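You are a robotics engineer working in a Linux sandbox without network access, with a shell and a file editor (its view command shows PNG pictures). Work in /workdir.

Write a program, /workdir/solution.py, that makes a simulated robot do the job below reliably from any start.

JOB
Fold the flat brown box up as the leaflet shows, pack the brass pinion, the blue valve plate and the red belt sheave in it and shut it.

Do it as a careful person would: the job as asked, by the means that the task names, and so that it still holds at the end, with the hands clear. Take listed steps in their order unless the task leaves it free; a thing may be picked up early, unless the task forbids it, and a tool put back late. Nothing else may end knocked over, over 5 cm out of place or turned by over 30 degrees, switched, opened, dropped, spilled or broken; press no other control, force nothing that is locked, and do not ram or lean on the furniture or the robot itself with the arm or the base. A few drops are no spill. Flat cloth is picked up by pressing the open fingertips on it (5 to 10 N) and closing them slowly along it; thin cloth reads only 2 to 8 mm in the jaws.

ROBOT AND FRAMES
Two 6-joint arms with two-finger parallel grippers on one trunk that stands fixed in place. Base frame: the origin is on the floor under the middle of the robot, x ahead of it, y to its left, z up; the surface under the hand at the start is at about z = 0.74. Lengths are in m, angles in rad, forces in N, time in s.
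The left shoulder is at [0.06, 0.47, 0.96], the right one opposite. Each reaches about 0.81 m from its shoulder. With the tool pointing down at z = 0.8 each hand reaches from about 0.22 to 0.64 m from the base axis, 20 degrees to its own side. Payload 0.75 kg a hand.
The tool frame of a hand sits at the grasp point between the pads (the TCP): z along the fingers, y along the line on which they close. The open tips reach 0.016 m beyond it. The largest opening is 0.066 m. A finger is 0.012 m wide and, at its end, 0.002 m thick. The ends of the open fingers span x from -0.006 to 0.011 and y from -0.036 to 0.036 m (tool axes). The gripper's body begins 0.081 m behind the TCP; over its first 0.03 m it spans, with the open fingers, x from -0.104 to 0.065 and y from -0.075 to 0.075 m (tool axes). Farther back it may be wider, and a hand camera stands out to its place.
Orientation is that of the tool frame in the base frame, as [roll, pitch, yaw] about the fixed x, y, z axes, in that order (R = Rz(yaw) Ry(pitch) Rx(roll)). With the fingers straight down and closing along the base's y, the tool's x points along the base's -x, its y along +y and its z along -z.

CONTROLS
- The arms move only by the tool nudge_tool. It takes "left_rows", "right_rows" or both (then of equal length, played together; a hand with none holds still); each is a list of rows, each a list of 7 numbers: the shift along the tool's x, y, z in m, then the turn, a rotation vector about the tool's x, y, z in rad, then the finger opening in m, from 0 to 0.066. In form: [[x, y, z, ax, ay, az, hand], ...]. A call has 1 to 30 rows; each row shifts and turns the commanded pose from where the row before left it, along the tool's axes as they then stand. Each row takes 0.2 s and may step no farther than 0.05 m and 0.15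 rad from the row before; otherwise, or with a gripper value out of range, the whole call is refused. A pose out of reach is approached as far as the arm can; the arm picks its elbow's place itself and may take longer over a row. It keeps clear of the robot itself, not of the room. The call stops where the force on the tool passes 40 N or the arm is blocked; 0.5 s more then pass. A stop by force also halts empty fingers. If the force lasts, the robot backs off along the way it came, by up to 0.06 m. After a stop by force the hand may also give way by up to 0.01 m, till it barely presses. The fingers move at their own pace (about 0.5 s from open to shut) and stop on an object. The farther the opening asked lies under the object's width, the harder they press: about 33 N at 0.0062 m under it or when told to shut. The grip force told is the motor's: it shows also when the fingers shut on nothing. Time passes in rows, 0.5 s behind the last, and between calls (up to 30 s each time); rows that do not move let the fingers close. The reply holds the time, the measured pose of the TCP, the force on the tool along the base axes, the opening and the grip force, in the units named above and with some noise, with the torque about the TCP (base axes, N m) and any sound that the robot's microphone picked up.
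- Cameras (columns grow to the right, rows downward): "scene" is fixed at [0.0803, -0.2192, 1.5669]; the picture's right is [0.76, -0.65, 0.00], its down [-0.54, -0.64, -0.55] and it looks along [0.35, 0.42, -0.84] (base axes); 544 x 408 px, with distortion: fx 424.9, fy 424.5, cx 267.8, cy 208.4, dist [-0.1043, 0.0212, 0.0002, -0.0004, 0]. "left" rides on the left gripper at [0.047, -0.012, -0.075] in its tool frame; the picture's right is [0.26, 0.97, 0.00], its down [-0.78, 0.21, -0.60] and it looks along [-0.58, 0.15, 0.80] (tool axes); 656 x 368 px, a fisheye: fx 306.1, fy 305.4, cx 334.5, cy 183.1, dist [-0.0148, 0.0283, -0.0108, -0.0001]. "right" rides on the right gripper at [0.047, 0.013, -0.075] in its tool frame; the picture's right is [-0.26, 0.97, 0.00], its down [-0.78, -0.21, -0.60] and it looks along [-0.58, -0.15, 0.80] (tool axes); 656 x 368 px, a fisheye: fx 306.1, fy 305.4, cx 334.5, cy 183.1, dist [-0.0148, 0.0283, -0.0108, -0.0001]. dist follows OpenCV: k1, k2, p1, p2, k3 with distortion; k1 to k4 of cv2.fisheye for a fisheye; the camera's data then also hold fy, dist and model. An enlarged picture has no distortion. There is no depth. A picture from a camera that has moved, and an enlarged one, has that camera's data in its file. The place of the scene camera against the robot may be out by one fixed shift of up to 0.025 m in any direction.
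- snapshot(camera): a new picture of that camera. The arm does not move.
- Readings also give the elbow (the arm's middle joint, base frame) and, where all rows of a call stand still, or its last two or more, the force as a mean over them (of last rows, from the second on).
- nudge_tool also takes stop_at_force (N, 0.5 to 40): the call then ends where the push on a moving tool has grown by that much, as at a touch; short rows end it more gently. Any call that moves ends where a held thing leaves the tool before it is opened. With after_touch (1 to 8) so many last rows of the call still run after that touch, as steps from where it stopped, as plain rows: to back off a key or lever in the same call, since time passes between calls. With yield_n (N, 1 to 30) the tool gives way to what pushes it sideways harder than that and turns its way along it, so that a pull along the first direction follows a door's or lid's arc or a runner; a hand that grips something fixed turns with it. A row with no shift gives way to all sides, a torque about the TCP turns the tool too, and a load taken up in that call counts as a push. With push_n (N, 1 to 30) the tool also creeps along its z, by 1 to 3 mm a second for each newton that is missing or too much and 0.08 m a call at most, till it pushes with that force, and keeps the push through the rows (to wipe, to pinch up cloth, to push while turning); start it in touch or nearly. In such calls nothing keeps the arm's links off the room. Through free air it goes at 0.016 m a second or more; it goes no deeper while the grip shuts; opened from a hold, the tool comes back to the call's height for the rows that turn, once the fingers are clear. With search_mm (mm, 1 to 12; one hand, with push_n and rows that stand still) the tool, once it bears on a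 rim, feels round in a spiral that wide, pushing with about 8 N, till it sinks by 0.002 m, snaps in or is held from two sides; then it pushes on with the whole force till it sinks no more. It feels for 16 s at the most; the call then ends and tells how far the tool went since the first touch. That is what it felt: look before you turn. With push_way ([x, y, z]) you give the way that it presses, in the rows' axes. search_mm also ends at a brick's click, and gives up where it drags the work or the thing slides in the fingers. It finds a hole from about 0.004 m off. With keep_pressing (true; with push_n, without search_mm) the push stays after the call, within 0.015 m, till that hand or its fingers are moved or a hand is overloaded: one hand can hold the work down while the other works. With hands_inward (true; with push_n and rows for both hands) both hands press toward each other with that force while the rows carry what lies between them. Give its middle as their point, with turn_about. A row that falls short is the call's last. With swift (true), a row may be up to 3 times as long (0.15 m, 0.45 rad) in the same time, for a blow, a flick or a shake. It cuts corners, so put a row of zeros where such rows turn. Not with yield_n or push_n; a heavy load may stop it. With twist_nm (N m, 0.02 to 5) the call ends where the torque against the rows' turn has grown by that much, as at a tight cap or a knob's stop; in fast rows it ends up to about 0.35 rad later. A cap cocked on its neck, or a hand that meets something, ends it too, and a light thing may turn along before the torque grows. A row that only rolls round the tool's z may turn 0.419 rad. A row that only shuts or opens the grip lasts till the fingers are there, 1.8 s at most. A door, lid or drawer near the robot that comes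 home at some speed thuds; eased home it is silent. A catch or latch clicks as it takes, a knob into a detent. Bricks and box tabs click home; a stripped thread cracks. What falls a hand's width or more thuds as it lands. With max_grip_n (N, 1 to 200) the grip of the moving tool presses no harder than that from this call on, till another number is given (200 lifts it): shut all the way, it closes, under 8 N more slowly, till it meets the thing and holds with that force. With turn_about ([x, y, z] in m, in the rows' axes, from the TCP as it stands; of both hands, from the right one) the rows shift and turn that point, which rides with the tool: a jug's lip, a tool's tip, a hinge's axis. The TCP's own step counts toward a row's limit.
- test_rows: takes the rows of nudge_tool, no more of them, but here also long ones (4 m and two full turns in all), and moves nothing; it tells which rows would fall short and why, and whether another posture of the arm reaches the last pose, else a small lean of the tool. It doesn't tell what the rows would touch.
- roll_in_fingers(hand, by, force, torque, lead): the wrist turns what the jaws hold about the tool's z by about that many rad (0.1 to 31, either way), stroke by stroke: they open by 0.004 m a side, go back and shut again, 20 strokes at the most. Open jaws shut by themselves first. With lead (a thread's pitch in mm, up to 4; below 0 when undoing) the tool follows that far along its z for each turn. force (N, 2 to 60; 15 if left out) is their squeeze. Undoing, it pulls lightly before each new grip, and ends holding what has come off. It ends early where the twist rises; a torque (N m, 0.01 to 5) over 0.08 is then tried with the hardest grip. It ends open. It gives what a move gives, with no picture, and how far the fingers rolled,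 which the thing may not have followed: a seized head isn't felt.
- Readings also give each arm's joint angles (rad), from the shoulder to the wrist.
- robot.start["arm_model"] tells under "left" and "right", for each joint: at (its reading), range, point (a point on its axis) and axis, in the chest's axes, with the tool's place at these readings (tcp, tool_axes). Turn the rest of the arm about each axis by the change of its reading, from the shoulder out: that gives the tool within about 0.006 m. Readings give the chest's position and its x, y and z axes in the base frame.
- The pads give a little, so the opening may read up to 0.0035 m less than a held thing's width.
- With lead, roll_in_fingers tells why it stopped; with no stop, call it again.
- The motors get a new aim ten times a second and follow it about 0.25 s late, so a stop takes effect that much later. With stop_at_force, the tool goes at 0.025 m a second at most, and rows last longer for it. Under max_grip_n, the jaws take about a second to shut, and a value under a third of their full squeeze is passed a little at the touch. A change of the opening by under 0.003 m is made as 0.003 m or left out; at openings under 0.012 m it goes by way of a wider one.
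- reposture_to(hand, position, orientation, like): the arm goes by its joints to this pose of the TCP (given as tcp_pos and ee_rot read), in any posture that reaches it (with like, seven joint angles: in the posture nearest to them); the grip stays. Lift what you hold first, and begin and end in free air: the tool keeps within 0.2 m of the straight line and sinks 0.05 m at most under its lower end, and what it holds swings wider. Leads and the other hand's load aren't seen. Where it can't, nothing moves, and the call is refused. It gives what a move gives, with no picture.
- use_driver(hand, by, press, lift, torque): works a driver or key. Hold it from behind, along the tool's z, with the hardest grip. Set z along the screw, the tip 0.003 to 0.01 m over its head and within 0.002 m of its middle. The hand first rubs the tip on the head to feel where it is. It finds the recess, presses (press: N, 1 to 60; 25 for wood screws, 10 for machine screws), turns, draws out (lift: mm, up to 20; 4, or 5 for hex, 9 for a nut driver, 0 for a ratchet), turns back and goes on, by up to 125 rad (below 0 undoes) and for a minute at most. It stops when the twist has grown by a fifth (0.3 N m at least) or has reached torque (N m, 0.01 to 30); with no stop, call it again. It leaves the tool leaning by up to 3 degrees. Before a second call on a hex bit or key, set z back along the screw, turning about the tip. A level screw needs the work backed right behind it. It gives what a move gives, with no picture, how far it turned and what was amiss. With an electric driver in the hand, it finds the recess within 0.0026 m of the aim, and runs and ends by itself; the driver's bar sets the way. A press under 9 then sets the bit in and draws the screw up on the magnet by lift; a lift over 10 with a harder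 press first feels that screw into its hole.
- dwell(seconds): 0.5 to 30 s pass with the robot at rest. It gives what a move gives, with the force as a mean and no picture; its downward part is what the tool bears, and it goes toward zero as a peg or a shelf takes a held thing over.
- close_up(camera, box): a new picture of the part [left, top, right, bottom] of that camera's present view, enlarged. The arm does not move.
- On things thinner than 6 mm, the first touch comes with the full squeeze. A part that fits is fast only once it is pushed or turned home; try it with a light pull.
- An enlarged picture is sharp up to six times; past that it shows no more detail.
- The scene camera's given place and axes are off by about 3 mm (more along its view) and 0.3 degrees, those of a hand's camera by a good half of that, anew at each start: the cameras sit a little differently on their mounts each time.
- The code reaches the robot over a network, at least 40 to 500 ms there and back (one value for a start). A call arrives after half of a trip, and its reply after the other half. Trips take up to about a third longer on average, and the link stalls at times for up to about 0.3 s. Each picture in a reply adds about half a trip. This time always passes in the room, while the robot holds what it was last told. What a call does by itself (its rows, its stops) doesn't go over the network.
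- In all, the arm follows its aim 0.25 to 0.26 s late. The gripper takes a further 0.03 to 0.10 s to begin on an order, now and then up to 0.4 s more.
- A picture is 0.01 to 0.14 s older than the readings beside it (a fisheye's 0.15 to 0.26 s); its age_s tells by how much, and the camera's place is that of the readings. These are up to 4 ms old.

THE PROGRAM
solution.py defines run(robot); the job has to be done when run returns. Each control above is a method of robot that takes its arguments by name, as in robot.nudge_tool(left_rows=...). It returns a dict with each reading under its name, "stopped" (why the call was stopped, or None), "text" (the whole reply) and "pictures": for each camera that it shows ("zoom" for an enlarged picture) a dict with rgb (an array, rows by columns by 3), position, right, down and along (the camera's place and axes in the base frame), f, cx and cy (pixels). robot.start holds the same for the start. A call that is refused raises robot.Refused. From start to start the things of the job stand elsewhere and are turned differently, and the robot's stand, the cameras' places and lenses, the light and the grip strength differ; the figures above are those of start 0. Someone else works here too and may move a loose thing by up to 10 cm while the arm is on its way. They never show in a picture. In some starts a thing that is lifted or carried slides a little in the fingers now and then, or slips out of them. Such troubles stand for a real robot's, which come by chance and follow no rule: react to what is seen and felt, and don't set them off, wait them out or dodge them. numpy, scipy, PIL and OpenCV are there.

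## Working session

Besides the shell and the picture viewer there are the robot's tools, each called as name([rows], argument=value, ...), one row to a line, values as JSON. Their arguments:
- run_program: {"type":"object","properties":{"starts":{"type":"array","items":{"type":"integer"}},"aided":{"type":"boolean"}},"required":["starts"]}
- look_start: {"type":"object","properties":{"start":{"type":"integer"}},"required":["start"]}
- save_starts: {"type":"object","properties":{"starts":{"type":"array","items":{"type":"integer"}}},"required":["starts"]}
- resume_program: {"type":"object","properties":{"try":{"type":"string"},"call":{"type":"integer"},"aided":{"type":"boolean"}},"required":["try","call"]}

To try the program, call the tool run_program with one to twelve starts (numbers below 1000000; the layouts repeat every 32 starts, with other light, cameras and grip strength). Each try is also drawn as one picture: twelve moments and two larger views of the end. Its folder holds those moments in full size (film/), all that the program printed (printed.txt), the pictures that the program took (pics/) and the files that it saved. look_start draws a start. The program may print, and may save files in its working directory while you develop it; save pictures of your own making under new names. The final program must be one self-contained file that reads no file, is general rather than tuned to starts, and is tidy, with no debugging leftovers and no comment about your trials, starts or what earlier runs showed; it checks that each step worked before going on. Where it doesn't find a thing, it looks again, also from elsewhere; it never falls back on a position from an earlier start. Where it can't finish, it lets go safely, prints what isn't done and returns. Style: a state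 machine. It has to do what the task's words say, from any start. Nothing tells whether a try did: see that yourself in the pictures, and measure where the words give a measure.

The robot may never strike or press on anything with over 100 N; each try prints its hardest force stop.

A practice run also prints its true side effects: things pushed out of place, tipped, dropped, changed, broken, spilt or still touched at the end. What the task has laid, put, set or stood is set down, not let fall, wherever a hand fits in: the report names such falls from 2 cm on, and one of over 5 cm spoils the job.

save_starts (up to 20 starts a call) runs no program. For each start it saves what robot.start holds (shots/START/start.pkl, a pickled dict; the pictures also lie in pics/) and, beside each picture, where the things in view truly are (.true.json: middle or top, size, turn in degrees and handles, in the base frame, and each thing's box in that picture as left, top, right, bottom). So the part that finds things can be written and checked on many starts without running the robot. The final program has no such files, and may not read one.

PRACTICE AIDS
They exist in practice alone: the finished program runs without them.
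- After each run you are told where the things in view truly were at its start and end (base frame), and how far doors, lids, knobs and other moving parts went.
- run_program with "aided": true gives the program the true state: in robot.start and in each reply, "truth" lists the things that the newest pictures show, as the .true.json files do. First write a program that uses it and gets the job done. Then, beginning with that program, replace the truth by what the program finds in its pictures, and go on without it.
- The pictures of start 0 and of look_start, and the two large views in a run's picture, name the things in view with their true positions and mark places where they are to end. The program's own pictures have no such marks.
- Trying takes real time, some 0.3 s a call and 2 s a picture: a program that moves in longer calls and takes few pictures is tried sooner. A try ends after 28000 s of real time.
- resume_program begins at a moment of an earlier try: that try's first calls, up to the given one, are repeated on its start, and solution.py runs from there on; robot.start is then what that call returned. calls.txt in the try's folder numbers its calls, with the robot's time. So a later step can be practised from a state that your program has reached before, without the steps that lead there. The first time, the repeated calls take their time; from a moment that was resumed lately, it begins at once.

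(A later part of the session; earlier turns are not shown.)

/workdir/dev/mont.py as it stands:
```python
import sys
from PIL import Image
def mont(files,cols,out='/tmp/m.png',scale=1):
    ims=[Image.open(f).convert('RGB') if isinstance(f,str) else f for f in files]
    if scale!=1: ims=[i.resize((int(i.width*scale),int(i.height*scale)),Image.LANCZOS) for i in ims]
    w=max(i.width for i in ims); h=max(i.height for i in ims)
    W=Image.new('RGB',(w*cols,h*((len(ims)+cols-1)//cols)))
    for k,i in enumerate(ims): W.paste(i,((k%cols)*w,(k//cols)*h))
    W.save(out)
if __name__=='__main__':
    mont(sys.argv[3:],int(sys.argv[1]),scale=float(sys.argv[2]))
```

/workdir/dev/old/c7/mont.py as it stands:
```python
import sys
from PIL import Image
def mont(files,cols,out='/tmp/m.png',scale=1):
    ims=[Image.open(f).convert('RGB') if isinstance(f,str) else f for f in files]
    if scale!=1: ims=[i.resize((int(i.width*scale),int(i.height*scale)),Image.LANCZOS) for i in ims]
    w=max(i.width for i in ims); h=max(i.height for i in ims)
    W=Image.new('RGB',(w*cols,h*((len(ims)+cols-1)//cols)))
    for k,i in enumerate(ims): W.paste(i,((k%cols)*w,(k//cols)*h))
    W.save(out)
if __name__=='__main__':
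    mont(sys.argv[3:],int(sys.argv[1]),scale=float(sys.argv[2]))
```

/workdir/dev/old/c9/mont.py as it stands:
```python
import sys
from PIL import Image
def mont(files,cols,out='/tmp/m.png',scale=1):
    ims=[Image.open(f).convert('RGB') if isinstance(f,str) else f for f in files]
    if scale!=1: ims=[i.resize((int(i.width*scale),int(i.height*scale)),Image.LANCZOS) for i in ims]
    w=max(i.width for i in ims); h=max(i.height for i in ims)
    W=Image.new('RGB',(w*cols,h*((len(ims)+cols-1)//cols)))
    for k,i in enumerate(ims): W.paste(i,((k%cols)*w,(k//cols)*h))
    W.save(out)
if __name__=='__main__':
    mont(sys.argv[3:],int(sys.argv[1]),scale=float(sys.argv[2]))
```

run_program(starts=[1,3,4,6,7,8], aided=true)

```text
start 1: the program ran to its end; ended at 783 s after 374 calls; force stops 2, the hardest at 40 N; side effects: none; picture: runs/084_start1/film.png
truly, at the start (base frame, m): flat brown box middle [0.405, 0.091, 0.741], turned 23.0 degrees; brass pinion middle [0.319, -0.123, 0.749], turned 133.0 degrees; flat brown box inside top [0.404, 0.093, 0.743], turned 23.0 degrees; blue valve plate middle [0.579, -0.146, 0.749], turned 159.0 degrees; red belt sheave middle [0.48, -0.099, 0.749], turned 8.0 degrees; flat brown box back wall middle [0.367, 0.183, 0.741], turned to -0.0 degrees (shut 90.0, open 0.0); flat brown box left front ear middle [0.338, -0.046, 0.741], turned to -0.0 degrees (shut 90.0, open 0.0); flat brown box inner wall middle [0.462, -0.048, 0.741], turned to 0.0 degrees (shut 90.0, open 0.0); flat brown box right side middle [0.51, 0.135, 0.741], turned to 0.0 degrees (shut 90.0, open 0.0); flat brown box left side middle [0.299, 0.048, 0.741], turned to 0.0 degrees (shut 90.0, open 0.0); flat brown box wall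 top middle [0.453, -0.024, 0.741], turned to -0.0 degrees (shut 90.0, open 0.0); flat brown box right back ear middle [0.472, 0.226, 0.741], turned to 0.0 degrees (shut 90.0, open 0.0); flat brown box left back ear middle [0.262, 0.139, 0.741], turned to 0.0 degrees (shut 90.0, open 0.0); flat brown box front wall middle [0.443, 0.0, 0.741], turned to -0.0 degrees (shut 90.0, open 0.0); flat brown box lid middle [0.331, 0.27, 0.741], turned to -0.0 degrees (shut 90.0, open 0.0); flat brown box right front ear middle [0.549, 0.041, 0.741], turned to -0.0 degrees (shut 90.0, open 0.0)
truly, at the end (base frame, m): flat brown box middle [0.412, -0.029, 0.741], turned -8.0 degrees; brass pinion middle [0.383, -0.069, 0.752], turned 166.0 degrees; flat brown box inside top [0.413, -0.027, 0.743], turned -8.0 degrees; blue valve plate middle [0.443, -0.016, 0.752], turned -80.0 degrees; red belt sheave middle [0.37, -0.016, 0.752], turned 68.0 degrees; flat brown box wall top middle [0.402, -0.101, 0.787], turned to 81.5 degrees (shut 90.0, open 0.0); flat brown box front wall middle [0.402, -0.105, 0.764], turned to 89.4 degrees (shut 90.0, open 0.0); flat brown box inner wall middle [0.403, -0.098, 0.765], turned to 97.5 degrees (shut 90.0, open 0.0); flat brown box lid flap middle [0.431, 0.102, 0.92], turned to 80.7 degrees (shut 90.0, open 0.0); flat brown box left lid wing middle [0.342, 0.094, 0.851], turned to 89.9 degrees (shut 90.0, open 0.0); flat brown box lid middle [0.43, 0.097, 0.844], turned to 25.0 degrees (shut 90.0, open 0.0); flat brown box left side middle [0.322, -0.016, 0.764], turned to 89.7 degrees (shut 90.0, open 0.0); flat brown box right side middle [0.504, -0.041, 0.764], turned to 88.6 degrees (shut 90.0, open 0.0); flat brown box right lid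 wing middle [0.52, 0.07, 0.851], turned to 72.0 degrees (shut 90.0, open 0.0); flat brown box left back ear middle [0.357, 0.054, 0.764], turned to 89.1 degrees (shut 90.0, open 0.0); flat brown box right back ear middle [0.488, 0.033, 0.765], turned to 93.2 degrees (shut 90.0, open 0.0)
truly, parts that move: flat brown box back wall turns from 90 (shut) to 0 (open) degrees: -0 at the start, -0.1 to 91.5 on the way, 48.3 at the end; flat brown box left front ear turns from 90 (shut) to 0 (open) degrees: -0 at the start, -50.5 to 156.1 on the way, 89.6 at the end; flat brown box inner wall turns from 90 (shut) to 0 (open) degrees: 0 at the start, 0 to 108.3 on the way, 97.5 at the end; flat brown box right side turns from 90 (shut) to 0 (open) degrees: 0 at the start, 0 to 157.9 on the way, 88.6 at the end; flat brown box left side turns from 90 (shut) to 0 (open) degrees: 0 at the start, 0 to 152.2 on the way, 89.7 at the end; flat brown box wall top turns from 90 (shut) to 0 (open) degrees: -0 at the start, -0.1 to 97.7 on the way, 81.5 at the end; flat brown box right back ear turns from 90 (shut) to 0 (open) degrees: 0 at the start, -66.1 to 158.5 on the way, 93.2 at the end; flat brown box left back ear turns from 90 (shut) to 0 (open) degrees: 0 at the start, -50.4 to 159.5 on the way, 89.1 at the end
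Trying to fold the lid's far wing: a move was cut short: stopped in row 9 (right hand): the force on the tool passed its limit at 40 N (the readings are from after the st
Trying to shut the lid: a move was cut short: stopped in row 19 (right hand): the force on the tool passed its limit at 40 N (the readings are from after the stop); the c
Trying to shut the lid: the lid meets something on its way down
Trying to shut the lid: the lid meets something on its way down
Trying to shut the lid: the lid meets something on its way down
Not done: shut the lid
fS=89 nS=90 fFE=90 nFE=90 fBE=93 nBE=89 FW=89 WT=82 IW=98 BW=48 L=25 fW=72 nW=90 FL=81 real 2232

start 3: the program ran to its end; ended at 653 s after 314 calls; force stops 0; side effects: none; picture: runs/084_start3/film.png
truly, at the start (base frame, m): flat brown box middle [0.469, 0.159, 0.741], turned 10.0 degrees; brass pinion middle [0.262, -0.136, 0.749], turned -81.0 degrees; flat brown box inside top [0.469, 0.161, 0.743], turned 10.0 degrees; blue valve plate middle [0.344, -0.115, 0.749], turned -79.0 degrees; red belt sheave middle [0.568, -0.132, 0.749], turned -56.0 degrees; flat brown box back wall middle [0.451, 0.257, 0.741], turned to -0.0 degrees (shut 90.0, open 0.0); flat brown box left back ear middle [0.339, 0.235, 0.741], turned to 0.0 degrees (shut 90.0, open 0.0); flat brown box left side middle [0.357, 0.138, 0.741], turned to 0.0 degrees (shut 90.0, open 0.0); flat brown box lid middle [0.434, 0.349, 0.741], turned to 0.0 degrees (shut 90.0, open 0.0); flat brown box left lid wing middle [0.331, 0.333, 0.741], turned to 0.0 degrees (shut 90.0, open 0.0); flat brown box right back ear middle [0.563, 0.277, 0.741], turned to 0.0 degrees (shut 90.0, open 0.0); flat brown box right side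 middle [0.581, 0.18, 0.741], turned to 0.0 degrees (shut 90.0, open 0.0); flat brown box front wall middle [0.487, 0.061, 0.741], turned to -0.0 degrees (shut 90.0, open 0.0); flat brown box left front ear middle [0.375, 0.038, 0.741], turned to -0.0 degrees (shut 90.0, open 0.0); flat brown box right lid wing middle [0.536, 0.371, 0.741], turned to 0.0 degrees (shut 90.0, open 0.0); flat brown box wall top middle [0.492, 0.036, 0.741], turned to -0.0 degrees (shut 90.0, open 0.0)
truly, at the end (base frame, m): flat brown box middle [0.4, -0.016, 0.741], turned -1.0 degrees; flat brown box wall top middle [0.399, -0.09, 0.787], turned to 89.5 degrees (shut 90.0, open 0.0); flat brown box front wall middle [0.399, -0.093, 0.764], turned to 89.3 degrees (shut 90.0, open 0.0); flat brown box lid flap middle [0.399, -0.081, 0.768], turned to 86.5 degrees (shut 90.0, open 0.0); flat brown box inner wall middle [0.399, -0.086, 0.764], turned to 89.6 degrees (shut 90.0, open 0.0); flat brown box lid middle [0.4, -0.009, 0.786], turned to 93.0 degrees (shut 90.0, open 0.0); flat brown box left lid wing middle [0.313, -0.011, 0.769], turned to 92.5 degrees (shut 90.0, open 0.0); flat brown box left side middle [0.308, -0.015, 0.764], turned to 89.3 degrees (shut 90.0, open 0.0); flat brown box right side middle [0.491, -0.017, 0.764], turned to 90.5 degrees (shut 90.0, open 0.0); flat brown box back wall middle [0.4, 0.062, 0.764], turned to 87.2 degrees (shut 90.0, open 0.0); flat brown box left back ear middle [0.334, 0.058, 0.764], turned to 89.3 degrees (shut 90.0, open 0.0)
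truly, parts that move: flat brown box back wall turns from 90 (shut) to 0 (open) degrees: -0 at the start, -0.1 to 89.1 on the way, 87.2 at the end; flat brown box left back ear turns from 90 (shut) to 0 (open) degrees: 0 at the start, -36.5 to 159.2 on the way, 89.3 at the end; flat brown box left side turns from 90 (shut) to 0 (open) degrees: 0 at the start, 0 to 148.6 on the way, 89.3 at the end; flat brown box lid turns from 90 (shut) to 0 (open) degrees: 0 at the start, -0.1 to 93 on the way, 93 at the end; flat brown box left lid wing turns from 90 (shut) to 0 (open) degrees: 0 at the start, 0 to 157.7 on the way, 92.5 at the end; flat brown box right back ear turns from 90 (shut) to 0 (open) degrees: 0 at the start, -53.2 to 156.9 on the way, 89.4 at the end; flat brown box right side turns from 90 (shut) to 0 (open) degrees: 0 at the start, 0 to 152.5 on the way, 90.5 at the end; flat brown box front wall turns from 90 (shut) to 0 (open) degrees: -0 at the start, -0 to 90.6 on the way, 89.3 at the end
Carrying the red belt sheave: a move was cut short: stopped in row 6 (right hand): the held thing left the tool; the commanded pose is now the measured one
The box is folded, packed and shut.
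fS=90 nS=89 fFE=90 nFE=90 fBE=89 nBE=89 FW=89 WT=90 IW=90 BW=87 L=93 fW=93 nW=92 FL=86 real 1868

start 4: the program ran to its end; ended at 587 s after 293 calls; force stops 0; side effects: none; picture: runs/084_start4/film.png
truly, at the start (base frame, m): flat brown box middle [0.392, 0.004, 0.741], turned -28.0 degrees; brass pinion middle [0.326, -0.302, 0.749], turned 19.0 degrees; flat brown box inside top [0.393, 0.006, 0.743], turned -28.0 degrees; blue valve plate middle [0.509, -0.22, 0.749], turned -106.0 degrees; red belt sheave middle [0.584, -0.29, 0.749], turned -176.0 degrees; flat brown box left side middle [0.292, 0.059, 0.741], turned to 0.0 degrees (shut 90.0, open 0.0); flat brown box front wall middle [0.345, -0.083, 0.741], turned to -0.0 degrees (shut 90.0, open 0.0); flat brown box wall top middle [0.333, -0.106, 0.741], turned to -0.0 degrees (shut 90.0, open 0.0); flat brown box left front ear middle [0.244, -0.031, 0.741], turned to -0.0 degrees (shut 90.0, open 0.0); flat brown box back wall middle [0.44, 0.091, 0.741], turned to -0.0 degrees (shut 90.0, open 0.0); flat brown box inner wall middle [0.321, -0.128, 0.741], turned to 0.0 degrees (shut 90.0, open 0.0); flat brown box left back ear middle [0.339, 0.145, 0.741], turned to 0.0 degrees (shut 90.0, open 0.0); flat brown box right side middle [0.493, -0.05, 0.741], turned to 0.0 degrees (shut 90.0, open 0.0); flat brown box right front ear middle [0.444, -0.14, 0.741], turned to -0.0 degrees (shut 90.0, open 0.0); flat brown box right back ear middle [0.54, 0.037, 0.741], turned to 0.0 degrees (shut 90.0, open 0.0); flat brown box lid middle [0.485, 0.174, 0.741], turned to 0.0 degrees (shut 90.0, open 0.0)
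truly, at the end (base frame, m): flat brown box middle [0.423, -0.103, 0.741], turned 1.0 degrees; brass pinion middle [0.391, -0.132, 0.752], turned 79.0 degrees; flat brown box inside top [0.423, -0.101, 0.743], turned 1.0 degrees; blue valve plate middle [0.459, -0.107, 0.752], turned -89.0 degrees; red belt sheave middle [0.391, -0.074, 0.752], turned -103.0 degrees; flat brown box wall top middle [0.424, -0.176, 0.787], turned to 86.5 degrees (shut 90.0, open 0.0); flat brown box front wall middle [0.424, -0.18, 0.764], turned to 89.4 degrees (shut 90.0, open 0.0); flat brown box inner wall middle [0.424, -0.173, 0.765], turned to 92.6 degrees (shut 90.0, open 0.0); flat brown box left side middle [0.331, -0.104, 0.764], turned to 89.1 degrees (shut 90.0, open 0.0); flat brown box lid flap middle [0.42, 0.173, 0.776], turned to 40.1 degrees (shut 90.0, open 0.0); flat brown box right side middle [0.514, -0.102, 0.764], turned to 91.0 degrees (shut 90.0, open 0.0); flat brown box left back ear middle [0.356, -0.03, 0.764], turned to 89.1 degrees (shut 90.0, open 0.0); flat brown box right back ear middle [0.488, -0.03, 0.763], turned to 91.5 degrees (shut 90.0, open 0.0); flat brown box back wall middle [0.422, -0.004, 0.743], turned to 3.5 degrees (shut 90.0, open 0.0); flat brown box left lid wing middle [0.334, 0.089, 0.771], turned to 90.9 degrees (shut 90.0, open 0.0); flat brown box lid middle [0.421, 0.09, 0.753], turned to 3.9 degrees (shut 90.0, open 0.0)
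truly, parts that move: flat brown box left side turns from 90 (shut) to 0 (open) degrees: 0 at the start, 0 to 149.9 on the way, 89.1 at the end; flat brown box front wall turns from 90 (shut) to 0 (open) degrees: -0 at the start, -0 to 90.1 on the way, 89.4 at the end; flat brown box wall top turns from 90 (shut) to 0 (open) degrees: -0 at the start, -0.1 to 88.9 on the way, 86.5 at the end; flat brown box left front ear turns from 90 (shut) to 0 (open) degrees: -0 at the start, -42.3 to 161.9 on the way, 89.6 at the end; flat brown box back wall turns from 90 (shut) to 0 (open) degrees: -0 at the start, -0.3 to 36.4 on the way, 3.5 at the end; flat brown box inner wall turns from 90 (shut) to 0 (open) degrees: 0 at the start, 0 to 108.4 on the way, 92.6 at the end; flat brown box left back ear turns from 90 (shut) to 0 (open) degrees: 0 at the start, -42.3 to 159.6 on the way, 89.1 at the end; flat brown box right side turns from 90 (shut) to 0 (open) degrees: 0 at the start, 0 to 154.1 on the way, 91 at the end
Trying to fold the lid's flap: the flap does not stay up
Trying to fold the lid's flap: the right arm does not reach [0.41  0.139 0.82 ]
Trying to fold the lid's flap: the right arm does not reach [0.409 0.138 0.82 ]
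Trying to fold the lid's flap: the right arm does not reach [0.41  0.139 0.82 ]
Not done: fold the lid's flap, shut the lid
fS=91 nS=89 fFE=90 nFE=90 fBE=92 nBE=89 FW=89 WT=86 IW=93 BW=4 L=4 fW=89 nW=91 FL=40 real 1720

start 6: the program ran to its end; ended at 664 s after 333 calls; force stops 0; side effects: none; picture: runs/084_start6/film.png
truly, at the start (base frame, m): flat brown box middle [0.382, 0.317, 0.741], turned 2.0 degrees; brass pinion middle [0.418, 0.002, 0.749], turned 59.0 degrees; flat brown box inside top [0.382, 0.319, 0.743], turned 2.0 degrees; blue valve plate middle [0.515, 0.026, 0.749], turned 59.0 degrees; red belt sheave middle [0.465, -0.183, 0.749], turned -172.0 degrees; flat brown box right side middle [0.497, 0.321, 0.741], turned to 0.0 degrees (shut 90.0, open 0.0); flat brown box back wall middle [0.379, 0.417, 0.741], turned to -0.0 degrees (shut 90.0, open 0.0); flat brown box inner wall middle [0.388, 0.167, 0.741], turned to 0.0 degrees (shut 90.0, open 0.0); flat brown box right back ear middle [0.493, 0.42, 0.741], turned to 0.0 degrees (shut 90.0, open 0.0); flat brown box front wall middle [0.386, 0.218, 0.741], turned to -0.0 degrees (shut 90.0, open 0.0); flat brown box right front ear middle [0.5, 0.22, 0.741], turned to -0.0 degrees (shut 90.0, open 0.0); flat brown box wall top middle [0.387, 0.192, 0.741], turned to -0.0 degrees (shut 90.0, open 0.0); flat brown box left side middle [0.268, 0.313, 0.741], turned to 0.0 degrees (shut 90.0, open 0.0); flat brown box left back ear middle [0.265, 0.412, 0.741], turned to 0.0 degrees (shut 90.0, open 0.0); flat brown box lid middle [0.376, 0.511, 0.741], turned to 0.0 degrees (shut 90.0, open 0.0); flat brown box left front ear middle [0.272, 0.212, 0.741],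 turned to -0.0 degrees (shut 90.0, open 0.0)
truly, at the end (base frame, m): flat brown box middle [0.433, -0.111, 0.741], turned -1.0 degrees; brass pinion middle [0.398, -0.141, 0.752], turned 97.0 degrees; flat brown box inside top [0.433, -0.109, 0.743], turned -1.0 degrees; blue valve plate middle [0.465, -0.11, 0.752], turned 90.0 degrees; red belt sheave middle [0.399, -0.08, 0.752], turned -118.0 degrees; flat brown box wall top middle [0.431, -0.185, 0.787], turned to 90.3 degrees (shut 90.0, open 0.0); flat brown box front wall middle [0.431, -0.188, 0.764], turned to 89.4 degrees (shut 90.0, open 0.0); flat brown box inner wall middle [0.431, -0.181, 0.764], turned to 88.8 degrees (shut 90.0, open 0.0); flat brown box left side middle [0.341, -0.109, 0.764], turned to 89.4 degrees (shut 90.0, open 0.0); flat brown box lid flap middle [0.439, 0.164, 0.776], turned to 41.2 degrees (shut 90.0, open 0.0); flat brown box right side middle [0.524, -0.113, 0.764], turned to 91.5 degrees (shut 90.0, open 0.0); flat brown box left back ear middle [0.368, -0.036, 0.764], turned to 89.3 degrees (shut 90.0, open 0.0); flat brown box right back ear middle [0.5, -0.04, 0.763], turned to 92.5 degrees (shut 90.0, open 0.0); flat brown box back wall middle [0.435, -0.012, 0.743], turned to 3.5 degrees (shut 90.0, open 0.0); flat brown box left lid wing middle [0.35, 0.084, 0.771], turned to 91.7 degrees (shut 90.0, open 0.0); flat brown box lid middle [0.437, 0.081, 0.754], turned to 4.0 degrees (shut 90.0, open 0.0)
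truly, parts that move: flat brown box right side turns from 90 (shut) to 0 (open) degrees: 0 at the start, 0 to 157.4 on the way, 91.5 at the end; flat brown box back wall turns from 90 (shut) to 0 (open) degrees: -0 at the start, -0.2 to 35.9 on the way, 3.5 at the end; flat brown box inner wall turns from 90 (shut) to 0 (open) degrees: 0 at the start, -0.7 to 100.1 on the way, 88.8 at the end; flat brown box right back ear turns from 90 (shut) to 0 (open) degrees: 0 at the start, -64.8 to 157.4 on the way, 92.5 at the end; flat brown box front wall turns from 90 (shut) to 0 (open) degrees: -0 at the start, -0 to 90.3 on the way, 89.4 at the end; flat brown box right front ear turns from 90 (shut) to 0 (open) degrees: -0 at the start, -67.4 to 162.8 on the way, 89.6 at the end; flat brown box wall top turns from 90 (shut) to 0 (open) degrees: -0 at the start, -0.1 to 96.5 on the way, 90.3 at the end; flat brown box left side turns from 90 (shut) to 0 (open) degrees: 0 at the start, 0 to 151.7 on the way, 89.4 at the end
Trying to fold the lid's flap: the flap does not stay up
Trying to fold the lid's flap: the right arm does not reach [0.418 0.137 0.82 ]
Trying to fold the lid's flap: the right arm does not reach [0.418 0.137 0.82 ]
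Trying to fold the lid's flap: the right arm does not reach [0.419 0.145 0.82 ]
Not done: fold the lid's flap, shut the lid
fS=92 nS=89 fFE=90 nFE=90 fBE=92 nBE=89 FW=89 WT=90 IW=89 BW=4 L=4 fW=90 nW=92 FL=41 real 1896

start 7: the program ran to its end; ended at 618 s after 298 calls; force stops 0; side effects: none; picture: runs/084_start7/film.png
truly, at the start (base frame, m): flat brown box middle [0.348, 0.102, 0.741], turned 3.0 degrees; brass pinion middle [0.541, -0.043, 0.749], turned 1.0 degrees; flat brown box inside top [0.348, 0.104, 0.743], turned 3.0 degrees; blue valve plate middle [0.525, -0.208, 0.749], turned -43.0 degrees; red belt sheave middle [0.427, -0.156, 0.749], turned -140.0 degrees; flat brown box back wall middle [0.342, 0.201, 0.741], turned to -0.0 degrees (shut 90.0, open 0.0); flat brown box left side middle [0.234, 0.096, 0.741], turned to 0.0 degrees (shut 90.0, open 0.0); flat brown box front wall middle [0.354, 0.003, 0.741], turned to -0.0 degrees (shut 90.0, open 0.0); flat brown box inner wall middle [0.357, -0.048, 0.741], turned to 0.0 degrees (shut 90.0, open 0.0); flat brown box right side middle [0.462, 0.109, 0.741], turned to 0.0 degrees (shut 90.0, open 0.0); flat brown box left back ear middle [0.229, 0.194, 0.741], turned to 0.0 degrees (shut 90.0, open 0.0); flat brown box wall top middle [0.355, -0.023, 0.741], turned to -0.0 degrees (shut 90.0, open 0.0); flat brown box right back ear middle [0.456, 0.207, 0.741], turned to 0.0 degrees (shut 90.0, open 0.0); flat brown box left front ear middle [0.24, -0.006, 0.741], turned to -0.0 degrees (shut 90.0, open 0.0); flat brown box right front ear middle [0.468, 0.007, 0.741], turned to -0.0 degrees (shut 90.0, open 0.0); flat brown box lid middle [0.337, 0.295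, 0.741], turned to 0.0 degrees (shut 90.0, open 0.0)
truly, at the end (base frame, m): flat brown box middle [0.393, -0.016, 0.741], turned 0.0 degrees; flat brown box wall top middle [0.392, -0.09, 0.787], turned to 88.5 degrees (shut 90.0, open 0.0); flat brown box front wall middle [0.392, -0.093, 0.764], turned to 89.3 degrees (shut 90.0, open 0.0); flat brown box lid flap middle [0.392, -0.082, 0.768], turned to 86.4 degrees (shut 90.0, open 0.0); flat brown box inner wall middle [0.392, -0.086, 0.765], turned to 90.6 degrees (shut 90.0, open 0.0); flat brown box lid middle [0.393, -0.009, 0.786], turned to 93.0 degrees (shut 90.0, open 0.0); flat brown box left lid wing middle [0.306, -0.011, 0.769], turned to 91.4 degrees (shut 90.0, open 0.0); flat brown box left side middle [0.301, -0.016, 0.764], turned to 89.4 degrees (shut 90.0, open 0.0); flat brown box right side middle [0.484, -0.017, 0.764], turned to 91.3 degrees (shut 90.0, open 0.0); flat brown box back wall middle [0.393, 0.061, 0.764], turned to 87.2 degrees (shut 90.0, open 0.0); flat brown box left back ear middle [0.327, 0.058, 0.764], turned to 89.3 degrees (shut 90.0, open 0.0); leaflet middle [0.758, 0.151, 0.873], turned -85.0 degrees
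truly, parts that move: flat brown box back wall turns from 90 (shut) to 0 (open) degrees: -0 at the start, -0.1 to 90.5 on the way, 87.2 at the end; flat brown box left side turns from 90 (shut) to 0 (open) degrees: 0 at the start, 0 to 150.5 on the way, 89.4 at the end; flat brown box front wall turns from 90 (shut) to 0 (open) degrees: -0 at the start, -0 to 90.2 on the way, 89.3 at the end; flat brown box inner wall turns from 90 (shut) to 0 (open) degrees: 0 at the start, 0 to 107.7 on the way, 90.6 at the end; flat brown box right side turns from 90 (shut) to 0 (open) degrees: 0 at the start, 0 to 157.6 on the way, 91.3 at the end; flat brown box left back ear turns from 90 (shut) to 0 (open) degrees: 0 at the start, -43.9 to 160.1 on the way, 89.3 at the end; flat brown box wall top turns from 90 (shut) to 0 (open) degrees: -0 at the start, -0.1 to 97.9 on the way, 88.5 at the end; flat brown box right back ear turns from 90 (shut) to 0 (open) degrees: 0 at the start, -67 to 155.5 on the way, 89.4 at the end
The box is folded, packed and shut.
fS=91 nS=89 fFE=90 nFE=90 fBE=89 nBE=89 FW=89 WT=88 IW=91 BW=87 L=93 fW=92 nW=91 FL=86 real 1728

start 8: the program ran to its end; ended at 793 s after 328 calls; force stops 1, the hardest at 40 N; side effects: none; picture: runs/084_start8/film.png
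truly, at the start (base frame, m): flat brown box middle [0.468, 0.15, 0.741], turned 29.0 degrees; brass pinion middle [0.416, -0.27, 0.749], turned 176.0 degrees; flat brown box inside top [0.467, 0.151, 0.743], turned 29.0 degrees; blue valve plate middle [0.653, -0.144, 0.749], turned 161.0 degrees; red belt sheave middle [0.4, -0.167, 0.749], turned -12.0 degrees; flat brown box left front ear middle [0.418, 0.005, 0.741], turned to -0.0 degrees (shut 90.0, open 0.0); flat brown box left side middle [0.368, 0.094, 0.741], turned to 0.0 degrees (shut 90.0, open 0.0); flat brown box left back ear middle [0.32, 0.18, 0.741], turned to 0.0 degrees (shut 90.0, open 0.0); flat brown box back wall middle [0.419, 0.236, 0.741], turned to -0.0 degrees (shut 90.0, open 0.0); flat brown box inner wall middle [0.542, 0.018, 0.741], turned to 0.0 degrees (shut 90.0, open 0.0); flat brown box left lid wing middle [0.281, 0.27, 0.741], turned to 0.0 degrees (shut 90.0, open 0.0); flat brown box wall top middle [0.529, 0.041, 0.741], turned to -0.0 degrees (shut 90.0, open 0.0); flat brown box front wall middle [0.517, 0.063, 0.741], turned to -0.0 degrees (shut 90.0, open 0.0); flat brown box lid middle [0.373, 0.318, 0.741], turned to 0.0 degrees (shut 90.0, open 0.0); flat brown box right side middle [0.567, 0.206, 0.741], turned to 0.0 degrees (shut 90.0, open 0.0); flat brown box right back ear middle [0.519, 0.292, 0.741], turned to 0.0 degrees (shut 90.0, open 0.0)
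truly, at the end (base frame, m): flat brown box wall top middle [0.394, -0.089, 0.787], turned to 89.8 degrees (shut 90.0, open 0.0); flat brown box front wall middle [0.394, -0.092, 0.764], turned to 89.3 degrees (shut 90.0, open 0.0); flat brown box inner wall middle [0.394, -0.085, 0.764], turned to 89.3 degrees (shut 90.0, open 0.0); flat brown box lid flap middle [0.394, -0.08, 0.768], turned to 86.4 degrees (shut 90.0, open 0.0); flat brown box lid middle [0.395, -0.008, 0.786], turned to 93.1 degrees (shut 90.0, open 0.0); flat brown box left lid wing middle [0.31, -0.01, 0.769], turned to 94.4 degrees (shut 90.0, open 0.0); flat brown box left side middle [0.304, -0.014, 0.764], turned to 90.7 degrees (shut 90.0, open 0.0); flat brown box right side middle [0.486, -0.016, 0.764], turned to 90.5 degrees (shut 90.0, open 0.0); flat brown box back wall middle [0.396, 0.063, 0.764], turned to 87.2 degrees (shut 90.0, open 0.0); leaflet middle [0.742, 0.134, 0.873], turned -95.0 degrees
truly, parts that move: flat brown box left front ear turns from 90 (shut) to 0 (open) degrees: -0 at the start, -46 to 164.6 on the way, 89.6 at the end; flat brown box left side turns from 90 (shut) to 0 (open) degrees: 0 at the start, 0 to 151 on the way, 90.7 at the end; flat brown box left back ear turns from 90 (shut) to 0 (open) degrees: 0 at the start, -46 to 163.5 on the way, 89.4 at the end; flat brown box back wall turns from 90 (shut) to 0 (open) degrees: -0 at the start, -0 to 89.2 on the way, 87.2 at the end; flat brown box inner wall turns from 90 (shut) to 0 (open) degrees: 0 at the start, 0 to 107.9 on the way, 89.3 at the end; flat brown box left lid wing turns from 90 (shut) to 0 (open) degrees: 0 at the start, 0 to 162.4 on the way, 94.4 at the end; flat brown box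 wall top turns from 90 (shut) to 0 (open) degrees: -0 at the start, -0.1 to 97.7 on the way, 89.8 at the end; flat brown box front wall turns from 90 (shut) to 0 (open) degrees: -0 at the start, -0 to 90.5 on the way, 89.3 at the end
Trying to fold the lid's far wing: a move was cut short: stopped in row 9 (right hand): the force on the tool passed its limit at 40 N (the readings are from after the st
The box is folded, packed and shut.
fS=90 nS=91 fFE=90 nFE=90 fBE=89 nBE=89 FW=89 WT=90 IW=89 BW=87 L=93 fW=94 nW=94 FL=86 real 2164
```

```bash
cd /workdir && for s in 1; do echo "=== $s"; dev/out 084_start$s "## call .* FAR_WING" 190 | grep -v "seen\|^   peak" | head -60; done; for s in 4 6 3 7; do echo "=== $s"; sed -n '/## call .* FLAP/,/## call .* SHUT/p' runs/084_start$s/log.txt | cut -c1-150| grep -v "^   peak" | head -14; done
```

```text
=== 1
## call 222 FAR_WING real 1113
look 226 [113, 400, 60] m0.03 t=453 d[ 2 -5]-0 @[0.388, -0.007]0
   wall  | r [-1 -72 30] e[-1 1 0] F[0 0 3] g8.7
look 231 [217, 361, 66] m0.03 t=462 d[ 0 -6]-1 @[0.39, -0.102]1
!! Trying to fold the lid's far wing: a move was cut short: stopped in row 9 (right hand): the force on the tool passed its limit at 40 N (the readings are from after the stop); the commande
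look 238 [189, 408, 382] m0.02 t=481 d[ 1 -5]-0 @[0.385, -0.108]-3 fFE=90/87 BW=5/5 L=5/6 FL=38/0
## call 238 FAR_WING real 1204
look 243 [228, 93, 91] m0.01 t=494 d[ 1 -5]-1 @[0.385, -0.108]-3 BW=-0/-0 L=0/0
look 247 [233, 89, 84] m0.01 t=502 d[ 0 -4]-0 @[0.386, -0.109]-3 WT=92/85 fW=12/14
   short -0.5 BW=0 L=0 fW=156 FL=38 @=[0.386, -0.108]-2 | l [46 221 19] e[-1 0 0] F[4 -1 6] g29.9
look 254 [193, 115, 85] m0.01 t=518 d[ 0 -4]-1 @[0.386, -0.108]-2 fW=87/87
## call 254 NEAR_WING real 1331
look 258 [154, 401, 63] m0.02 t=526 d[ 0 -5]-1 @[0.386, -0.108]-2 BW=3/1 L=4/6
   wall IW=88 BW=3 L=4 | r [0 -73 28] e[0 0 -2] F[-1 0 1] g8.7
look 263 [204, 413, 85] m0.04 t=534 d[ 0 -5]-0 @[0.432, -0.103]1 IW=88/92 BW=4/-7 L=4/25
look 268 [308, 89, 89] m0.01 t=544 d[ 0 -5]-0 @[0.432, -0.102]1 BW=-0/-1 L=0/0
look 272 [295, 76, 82] m0.02 t=552 d[ 0 -4]-0 @[0.431, -0.104]0 nW=16/17
   short -0.3 WT=91 BW=0 L=0 fW=87 nW=156 @=[0.431, -0.104]0 | l [-51 219 17] e[-4 -2 -2] F[-6 2 5] g29.9
look 279 [254, 80, 42] m0.01 t=568 d[ 1 -1]0 @[0.431, -0.104]0 nW=90/88
## call 279 FLAP real 1500
look 284 [345, 71, 46] m0.04 t=578 d[ 0 -4]0 @[0.431, -0.104]0
look 288 [403, 111, 57] m0.00 t=586 d[ 1 -5]0 @[0.431, -0.104]0 FL=38/37
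   short -1.5 nW=90 FL=94 | l [37 253 32] e[-3 -1 0] F[-8 10 2] g25.2
look 294 [352, 152, 56] m0.00 t=598 d[ 1 -5]0 @[0.431, -0.104]0 FL=53/53
## call 294 SHUT real 1616
look 298 [271, 585, 68] m0.03 t=604 d[ 0 -5]0 @[0.431, -0.104]0 WT=91/82 BW=3/1 L=4/7
   wall IW=90 BW=3 FL=53 | r [-1 -73 30] e[-1 0 0] F[2 1 4] g8.7
look 303 [267, 463, 75] m0.04 t=614 d[ 0 -5]-0 @[0.397, -0.006]0
look 307 [265, 460, 90] m0.03 t=622 d[ 1 -4]-0 @[0.397, -0.006]0
   swung 54.5 fS=90 fBE=106 nBE=106 WT=94 BW=91 L=42 fW=78 @=[0.406, -0.033]-3 | l [11 -13 112] e[11 0 14] F[3 1 13] g0.0 | r [-1 -123 143] e[-1 0 2] F[-6 -5 -1] g36.0
   in fBE=93 nBE=89 IW=85 BW=85 L=48 FL=136 @=[0.413, -0.03]-1 | l [-8 71 31] e[-8 -8 -1] F[1 1 -2] g0.0 | r [-2 -16 97] e[-2 31 32] F[5 7 19] g37.6
!! Trying to shut the lid: a move was cut short: stopped in row 19 (right hand): the force on the tool passed its limit at 40 N (the readings are from after the stop); the commanded pose is 
look 317 [225, 151, 217] m0.15 t=660 d[ 2 -7]2 @[0.413, -0.039]-1 fS=90/92 WT=94/81 IW=85/92 BW=88/46 L=23/14 fW=76/87 FL=81/84
## call 317 SHUT real 1844
look 321 [151, 240, 59] m0.03 t=667 d[ 2 -6]1 @[0.413, -0.039]-1 BW=44/48
   wall IW=87 BW=43 L=23 @=[0.413, -0.041]-1 | r [-1 -74 28] e[-1 -1 -2] F[0 0 4] g8.7
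look 326 [101, 435, 81] m0.03 t=675 d[ 1 -4]-0 @[0.392, -0.008]0 BW=43/43 L=23/24 FL=81/81
look 330 [110, 407, 36] m0.03 t=682 d[ 1 -4]-0 @[0.392, -0.008]0 L=23/22
   swung 48.8 fBE=111 nBE=110 WT=88 IW=91 BW=92 L=43 fW=74 FL=81 @=[0.4, -0.007]-1T13 | l [12 -31 142] e[12 -18 44] F[-5 8 30] g0.0 | r [ 0 -122 142] e[0 1 0] F[-5 -5 0] g36.0
!! Trying to shut the lid: the lid meets something on its way down
look 336 [181, 416, 340] m0.10 t=701 d[ 0 -5]-1 @[0.402, -0.035]-9 WT=88/80 IW=91/92 BW=48/48 L=25/25 fW=74/87
## call 336 SHUT real 1976
look 340 [170, 404, 69] m0.02 t=708 d[-1 -5]-1 @[0.402, -0.035]-9
   wall fBE=93 nBE=89 IW=93 BW=48 L=25 @=[0.401, -0.037]-10 | r [-1 -75 27] e[-1 -2 -3] F[-1 -2 3] g8.7
look 345 [127, 395, 90] m0.03 t=717 d[ 1 -5]0 @[0.395, -0.009]-1
look 349 [136, 383, 39] m0.02 t=724 d[ 1 -6]0 @[0.395, -0.009]-1 L=25/23
   swung 50.4 fS=88 fBE=103 nBE=102 WT=83 IW=96 BW=91 L=43 fW=72 @=[0.407, -0.028]-8 | l [18 -18 126] e[18 -5 28] F[1 3 20] g0.0 | r [-1 -126 144] e[-1 -3 2] F[-6 -5 0] g36.0
!! Trying to shut the lid: the lid meets something on its way down
look 355 [146, 420, 341] m0.08 t=743 d[ 0 -5]-0 @[0.407, -0.028]-8 WT=83/80 IW=96/92 BW=48/50
## call 355 SHUT real 2108
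look 359 [156, 430, 73] m0.02 t=749 d[ 0 -5]-0 @[0.407, -0.028]-8 BW=48/46 L=25/28
   wall fBE=93 nBE=89 IW=98 BW=48 L=25 | r [-1 -75 30] e[-1 -2 0] F[1 0 4] g8.7
look 364 [135, 378, 80] m0.03 t=757 d[ 1 -6]0 @[0.398, -0.008]-1 L=25/23
look 368 [135, 373, 33] m0.01 t=764 d[ 2 -6]1 @[0.398, -0.008]-1
   swung 50.9 fBE=103 nBE=102 BW=91 L=43 @=[0.412, -0.029]-8 | l [19 -17 124] e[19 -4 26] F[2 2 17] g0.0 | r [ 0 -123 144] e[0 0 2] F[-5 -4 0] g36.0
!! Trying to shut the lid: the lid meets something on its way down
look 374 [164, 433, 354] m0.09 t=783 d[ 0 -6]-0 @[0.412, -0.029]-8 L=25/25
!! Not done: shut the lid
!! fS=89 nS=90 fFE=90 nFE=90 fBE=93 nBE=89 FW=89 WT=82 IW=98 BW=48 L=25 fW=72 nW=90 FL=81 real 2232
=== 4
## call 247 FLAP real 1430
look 252 [430, 58, 29] m0.01 t=517 d[ 5 -4]-1 @[0.423, -0.103]1 L=0/2
look 256 [427, 62, 27] m0.03 t=525 d[ 4 -4]-1 @[0.423, -0.103]1 FL=40/2
look 260 [425, 64, 26] m0.03 t=532 d[ 4 -4]-1 @[0.423, -0.103]1 FL=40/4
look 264 [426, 64, 24] m0.03 t=540 d[ 4 -4]-1 @[0.423, -0.103]1
look 268 [429, 63, 27] m0.03 t=547 d[ 4 -4]-1 @[0.423, -0.103]1
look 272 [425, 62, 26] m0.03 t=555 d[ 4 -4]-1 @[0.423, -0.103]1 FL=40/7
look 276 [394, 100, 26] m0.03 t=562 d[ 4 -4]-1 @[0.423, -0.103]1 FL=40/35
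!! Trying to fold the lid's flap: the flap does not stay up
look 281 [202, 33, 148] m0.03 t=572 d[ 12 218]-2 @[0.423, -0.103]1 BW=4/95 L=4/88 FL=40/-0(6)
## call 281 FLAP real 1684
!! Trying to fold the lid's flap: the right arm does not reach [0.41  0.139 0.82 ]
look 285 [204, 37, 156] m0.15 t=577 d[ 11 217]-2 @[0.423, -0.103]1
## call 285 FLAP real 1697
=== 6
## call 287 FLAP real 1610
look 292 [409, 64, 26] m0.07 t=592 d[ 1 -6]0 @[0.433, -0.111]-1 L=0/2
look 296 [400, 90, 0] m0.06 t=600 d[ 3 -3]0 @[0.433, -0.111]-1 FL=40/4
look 300 [403, 89, 1] m0.06 t=607 d[ 4 -4]0 @[0.433, -0.111]-1
look 304 [406, 92, 0] m0.06 t=615 d[ 4 -4]0 @[0.433, -0.111]-1 FL=40/6
look 308 [407, 87, 0] m0.06 t=623 d[ 4 -4]0 @[0.433, -0.111]-1
look 312 [405, 86, 2] m0.06 t=630 d[ 3 -4]0 @[0.433, -0.111]-1
look 316 [408, 88, 1] m0.06 t=638 d[ 4 -4]0 @[0.433, -0.111]-1 nW=92/102
!! Trying to fold the lid's flap: the flap does not stay up
look 321 [188, 147, 212] m0.04 t=648 d[ 10 226]-1 @[0.433, -0.111]-1 BW=4/96 L=4/85 FL=41/-16(3)
## call 321 FLAP real 1859
!! Trying to fold the lid's flap: the right arm does not reach [0.418 0.137 0.82 ]
look 325 [180, 153, 207] m0.17 t=653 d[ 10 226]-1 @[0.433, -0.111]-1
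## call 325 FLAP real 1871
=== 3
## call 276 FLAP real 1517
look 281 [343, 82, 71] m0.05 t=568 d[-6  1]-0 @[0.433, -0.109]1
look 285 [394, 109, 71] m0.01 t=576 d[-6  0]-0 @[0.433, -0.109]1 FL=42/40
   short -4.3 nW=93 FL=101 | l [37 250 34] e[-3 -4 1] F[-8 10 3] g25.3
look 291 [336, 144, 72] m0.01 t=588 d[-5  0]-0 @[0.432, -0.109]1 FL=57/57
## call 291 SHUT real 1635
=== 7
## call 260 FLAP real 1415
look 265 [303, 71, 71] m0.04 t=539 d[1 1]0 @[0.427, -0.108]0
look 269 [343, 114, 71] m0.00 t=547 d[0 1]0 @[0.427, -0.108]0 FL=41/41
   short -3.0 nW=92 FL=99 | l [38 251 32] e[-2 -3 0] F[-7 8 3] g24.3
look 275 [389, 149, 70] m0.00 t=558 d[0 1]0 @[0.427, -0.108]0 FL=56/56
## call 275 SHUT real 1527
```

```bash
cd /workdir; sed -n '/## call .* BACK_WALL/,/## call .* FLAP/p' runs/084_start4/log.txt | grep -v "seen\|^   down\|^   shut \|^   set\|^   peak" | cut -c1-170; ls runs/084_start4/d_*.jpg | sed 's/.*d_//; s/.jpg//' | tr '\n' ' '; sed -n '230,236p' runs/084_start1/calls.txt
```

```text
## call 132 BACK_WALL real 712
look 137 [424, 366, 70] m0.00 t=272 d[ 6 -3]-1 @[0.377, 0.057]3 WT=83/88 IW=96/91
   wall  | r [-1 -75 28] e[-1 -2 -2] F[-6 -7 4] g8.7
look 142 [409, 391, 94] m0.02 t=285 d[ 6 -3]-0 @[0.385, -0.005]0
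look 146 [351, 197, 36] m0.02 t=292 d[ 6 -3]-0 @[0.385, -0.005]0
look 152 [362, 183, 35] m0.02 t=309 d[ 6 -3]0 @[0.385, -0.006]0 BW=-0/5 L=30/0
   top WT=89 IW=90 L=31 @=[0.386, -0.006]0T1 | l [1 -19 205] e[1 1 -6] F[-7 9 0] g65.7 | r [0 -70 48] e[0 1 1] F[0 2 18] g0.0
look 159 [442, 209, 163] m0.00 t=331 d[ 5 -3]-0 @[0.386, -0.006]0 WT=89/87 IW=90/91 BW=-0/36 L=14/15
## call 159 PACK real 872
look 163 [283, 214, 319] m0.00 t=337 d[ 6 -3]-0 @[0.386, -0.006]0 nFE=90/87 BW=36/36
## call 189 FAR_WING real 1000
look 193 [388, 301, 72] m0.03 t=393 d[ 6 -4]-0 @[0.385, -0.006]0
   wall IW=92 | r [1 -72 31] e[1 1 1] F[0 0 4] g9.1
look 198 [418, 271, 85] m0.07 t=406 d[ 5 -4]-0 @[0.384, -0.102]0
look 203 [366, 75, 49] m0.05 t=417 d[ 4 -4]-1 @[0.381, -0.107]-3 BW=-0/-1 L=0/5 FL=40/0
look 207 [393, 85, 25] m0.03 t=425 d[ 4 -3]-0 @[0.381, -0.107]-3 fW=13/-2
look 211 [391, 74, 11] m0.03 t=433 d[ 3 -3]-0 @[0.381, -0.107]-3 nFE=90/85 fW=19/-1
look 215 [364, 82, 31] m0.04 t=440 d[ 3 -3]-0 @[0.381, -0.107]-3 fW=33/23
   short -1.8 BW=0 L=0 fW=156 FL=39 @=[0.382, -0.106]-2 | l [48 223 17] e[1 2 -2] F[5 -1 6] g30.0
look 222 [378, 88, 41] m0.03 t=456 d[ 4 -6]-0 @[0.382, -0.106]-2 fW=89/91
## call 222 NEAR_WING real 1257
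look 226 [378, 310, 72] m0.02 t=464 d[ 4 -4]-0 @[0.382, -0.106]-2 BW=3/3 L=4/8
   wall BW=3 L=4 | r [2 -73 29] e[2 0 -1] F[3 1 4] g8.7
look 231 [369, 340, 106] m0.07 t=472 d[ 5 -5]-0 @[0.424, -0.103]1 WT=86/84 IW=93/92
look 236 [369, 83, 45] m0.02 t=483 d[ 5 -5]-0 @[0.424, -0.102]1 BW=-0/-1 L=0/5
look 240 [358, 61, 44] m0.03 t=491 d[ 5 -3]-1 @[0.423, -0.103]1 nW=18/17
   short -1.3 WT=86 BW=0 L=0 fW=89 nW=157 @=[0.423, -0.103]1 | l [-49 219 17] e[-3 -2 -3] F[-8 3 5] g30.0
look 247 [419, 57, 38] m0.03 t=507 d[ 5 -6]-1 @[0.423, -0.103]1 nW=91/90
## call 247 FLAP real 1430
004 008 012 016 023 028 032 037 041 046 056 061 066 076 081 086 091 097 102 107 111 116 121 131 137 142 146 152 159 163 193 198 203 207 211 215 222 226 231 236 240 247 252 256 260 264 268 272 276 281 285 289 293 230 462.6 s snapshot
231 462.8 s snapshot
232 470.6 s nudge_tool
233 473.0 s nudge_tool
234 479.7 s nudge_tool
235 481.3 s nudge_tool
236 481.4 s close_up
```

```bash
cd /workdir && python3 dev/mont.py 1 0.7 runs/084_start4/d_152.jpg runs/084_start4/d_198.jpg runs/084_start4/d_203.jpg runs/084_start4/d_260.jpg
```

```text
(no output)
```

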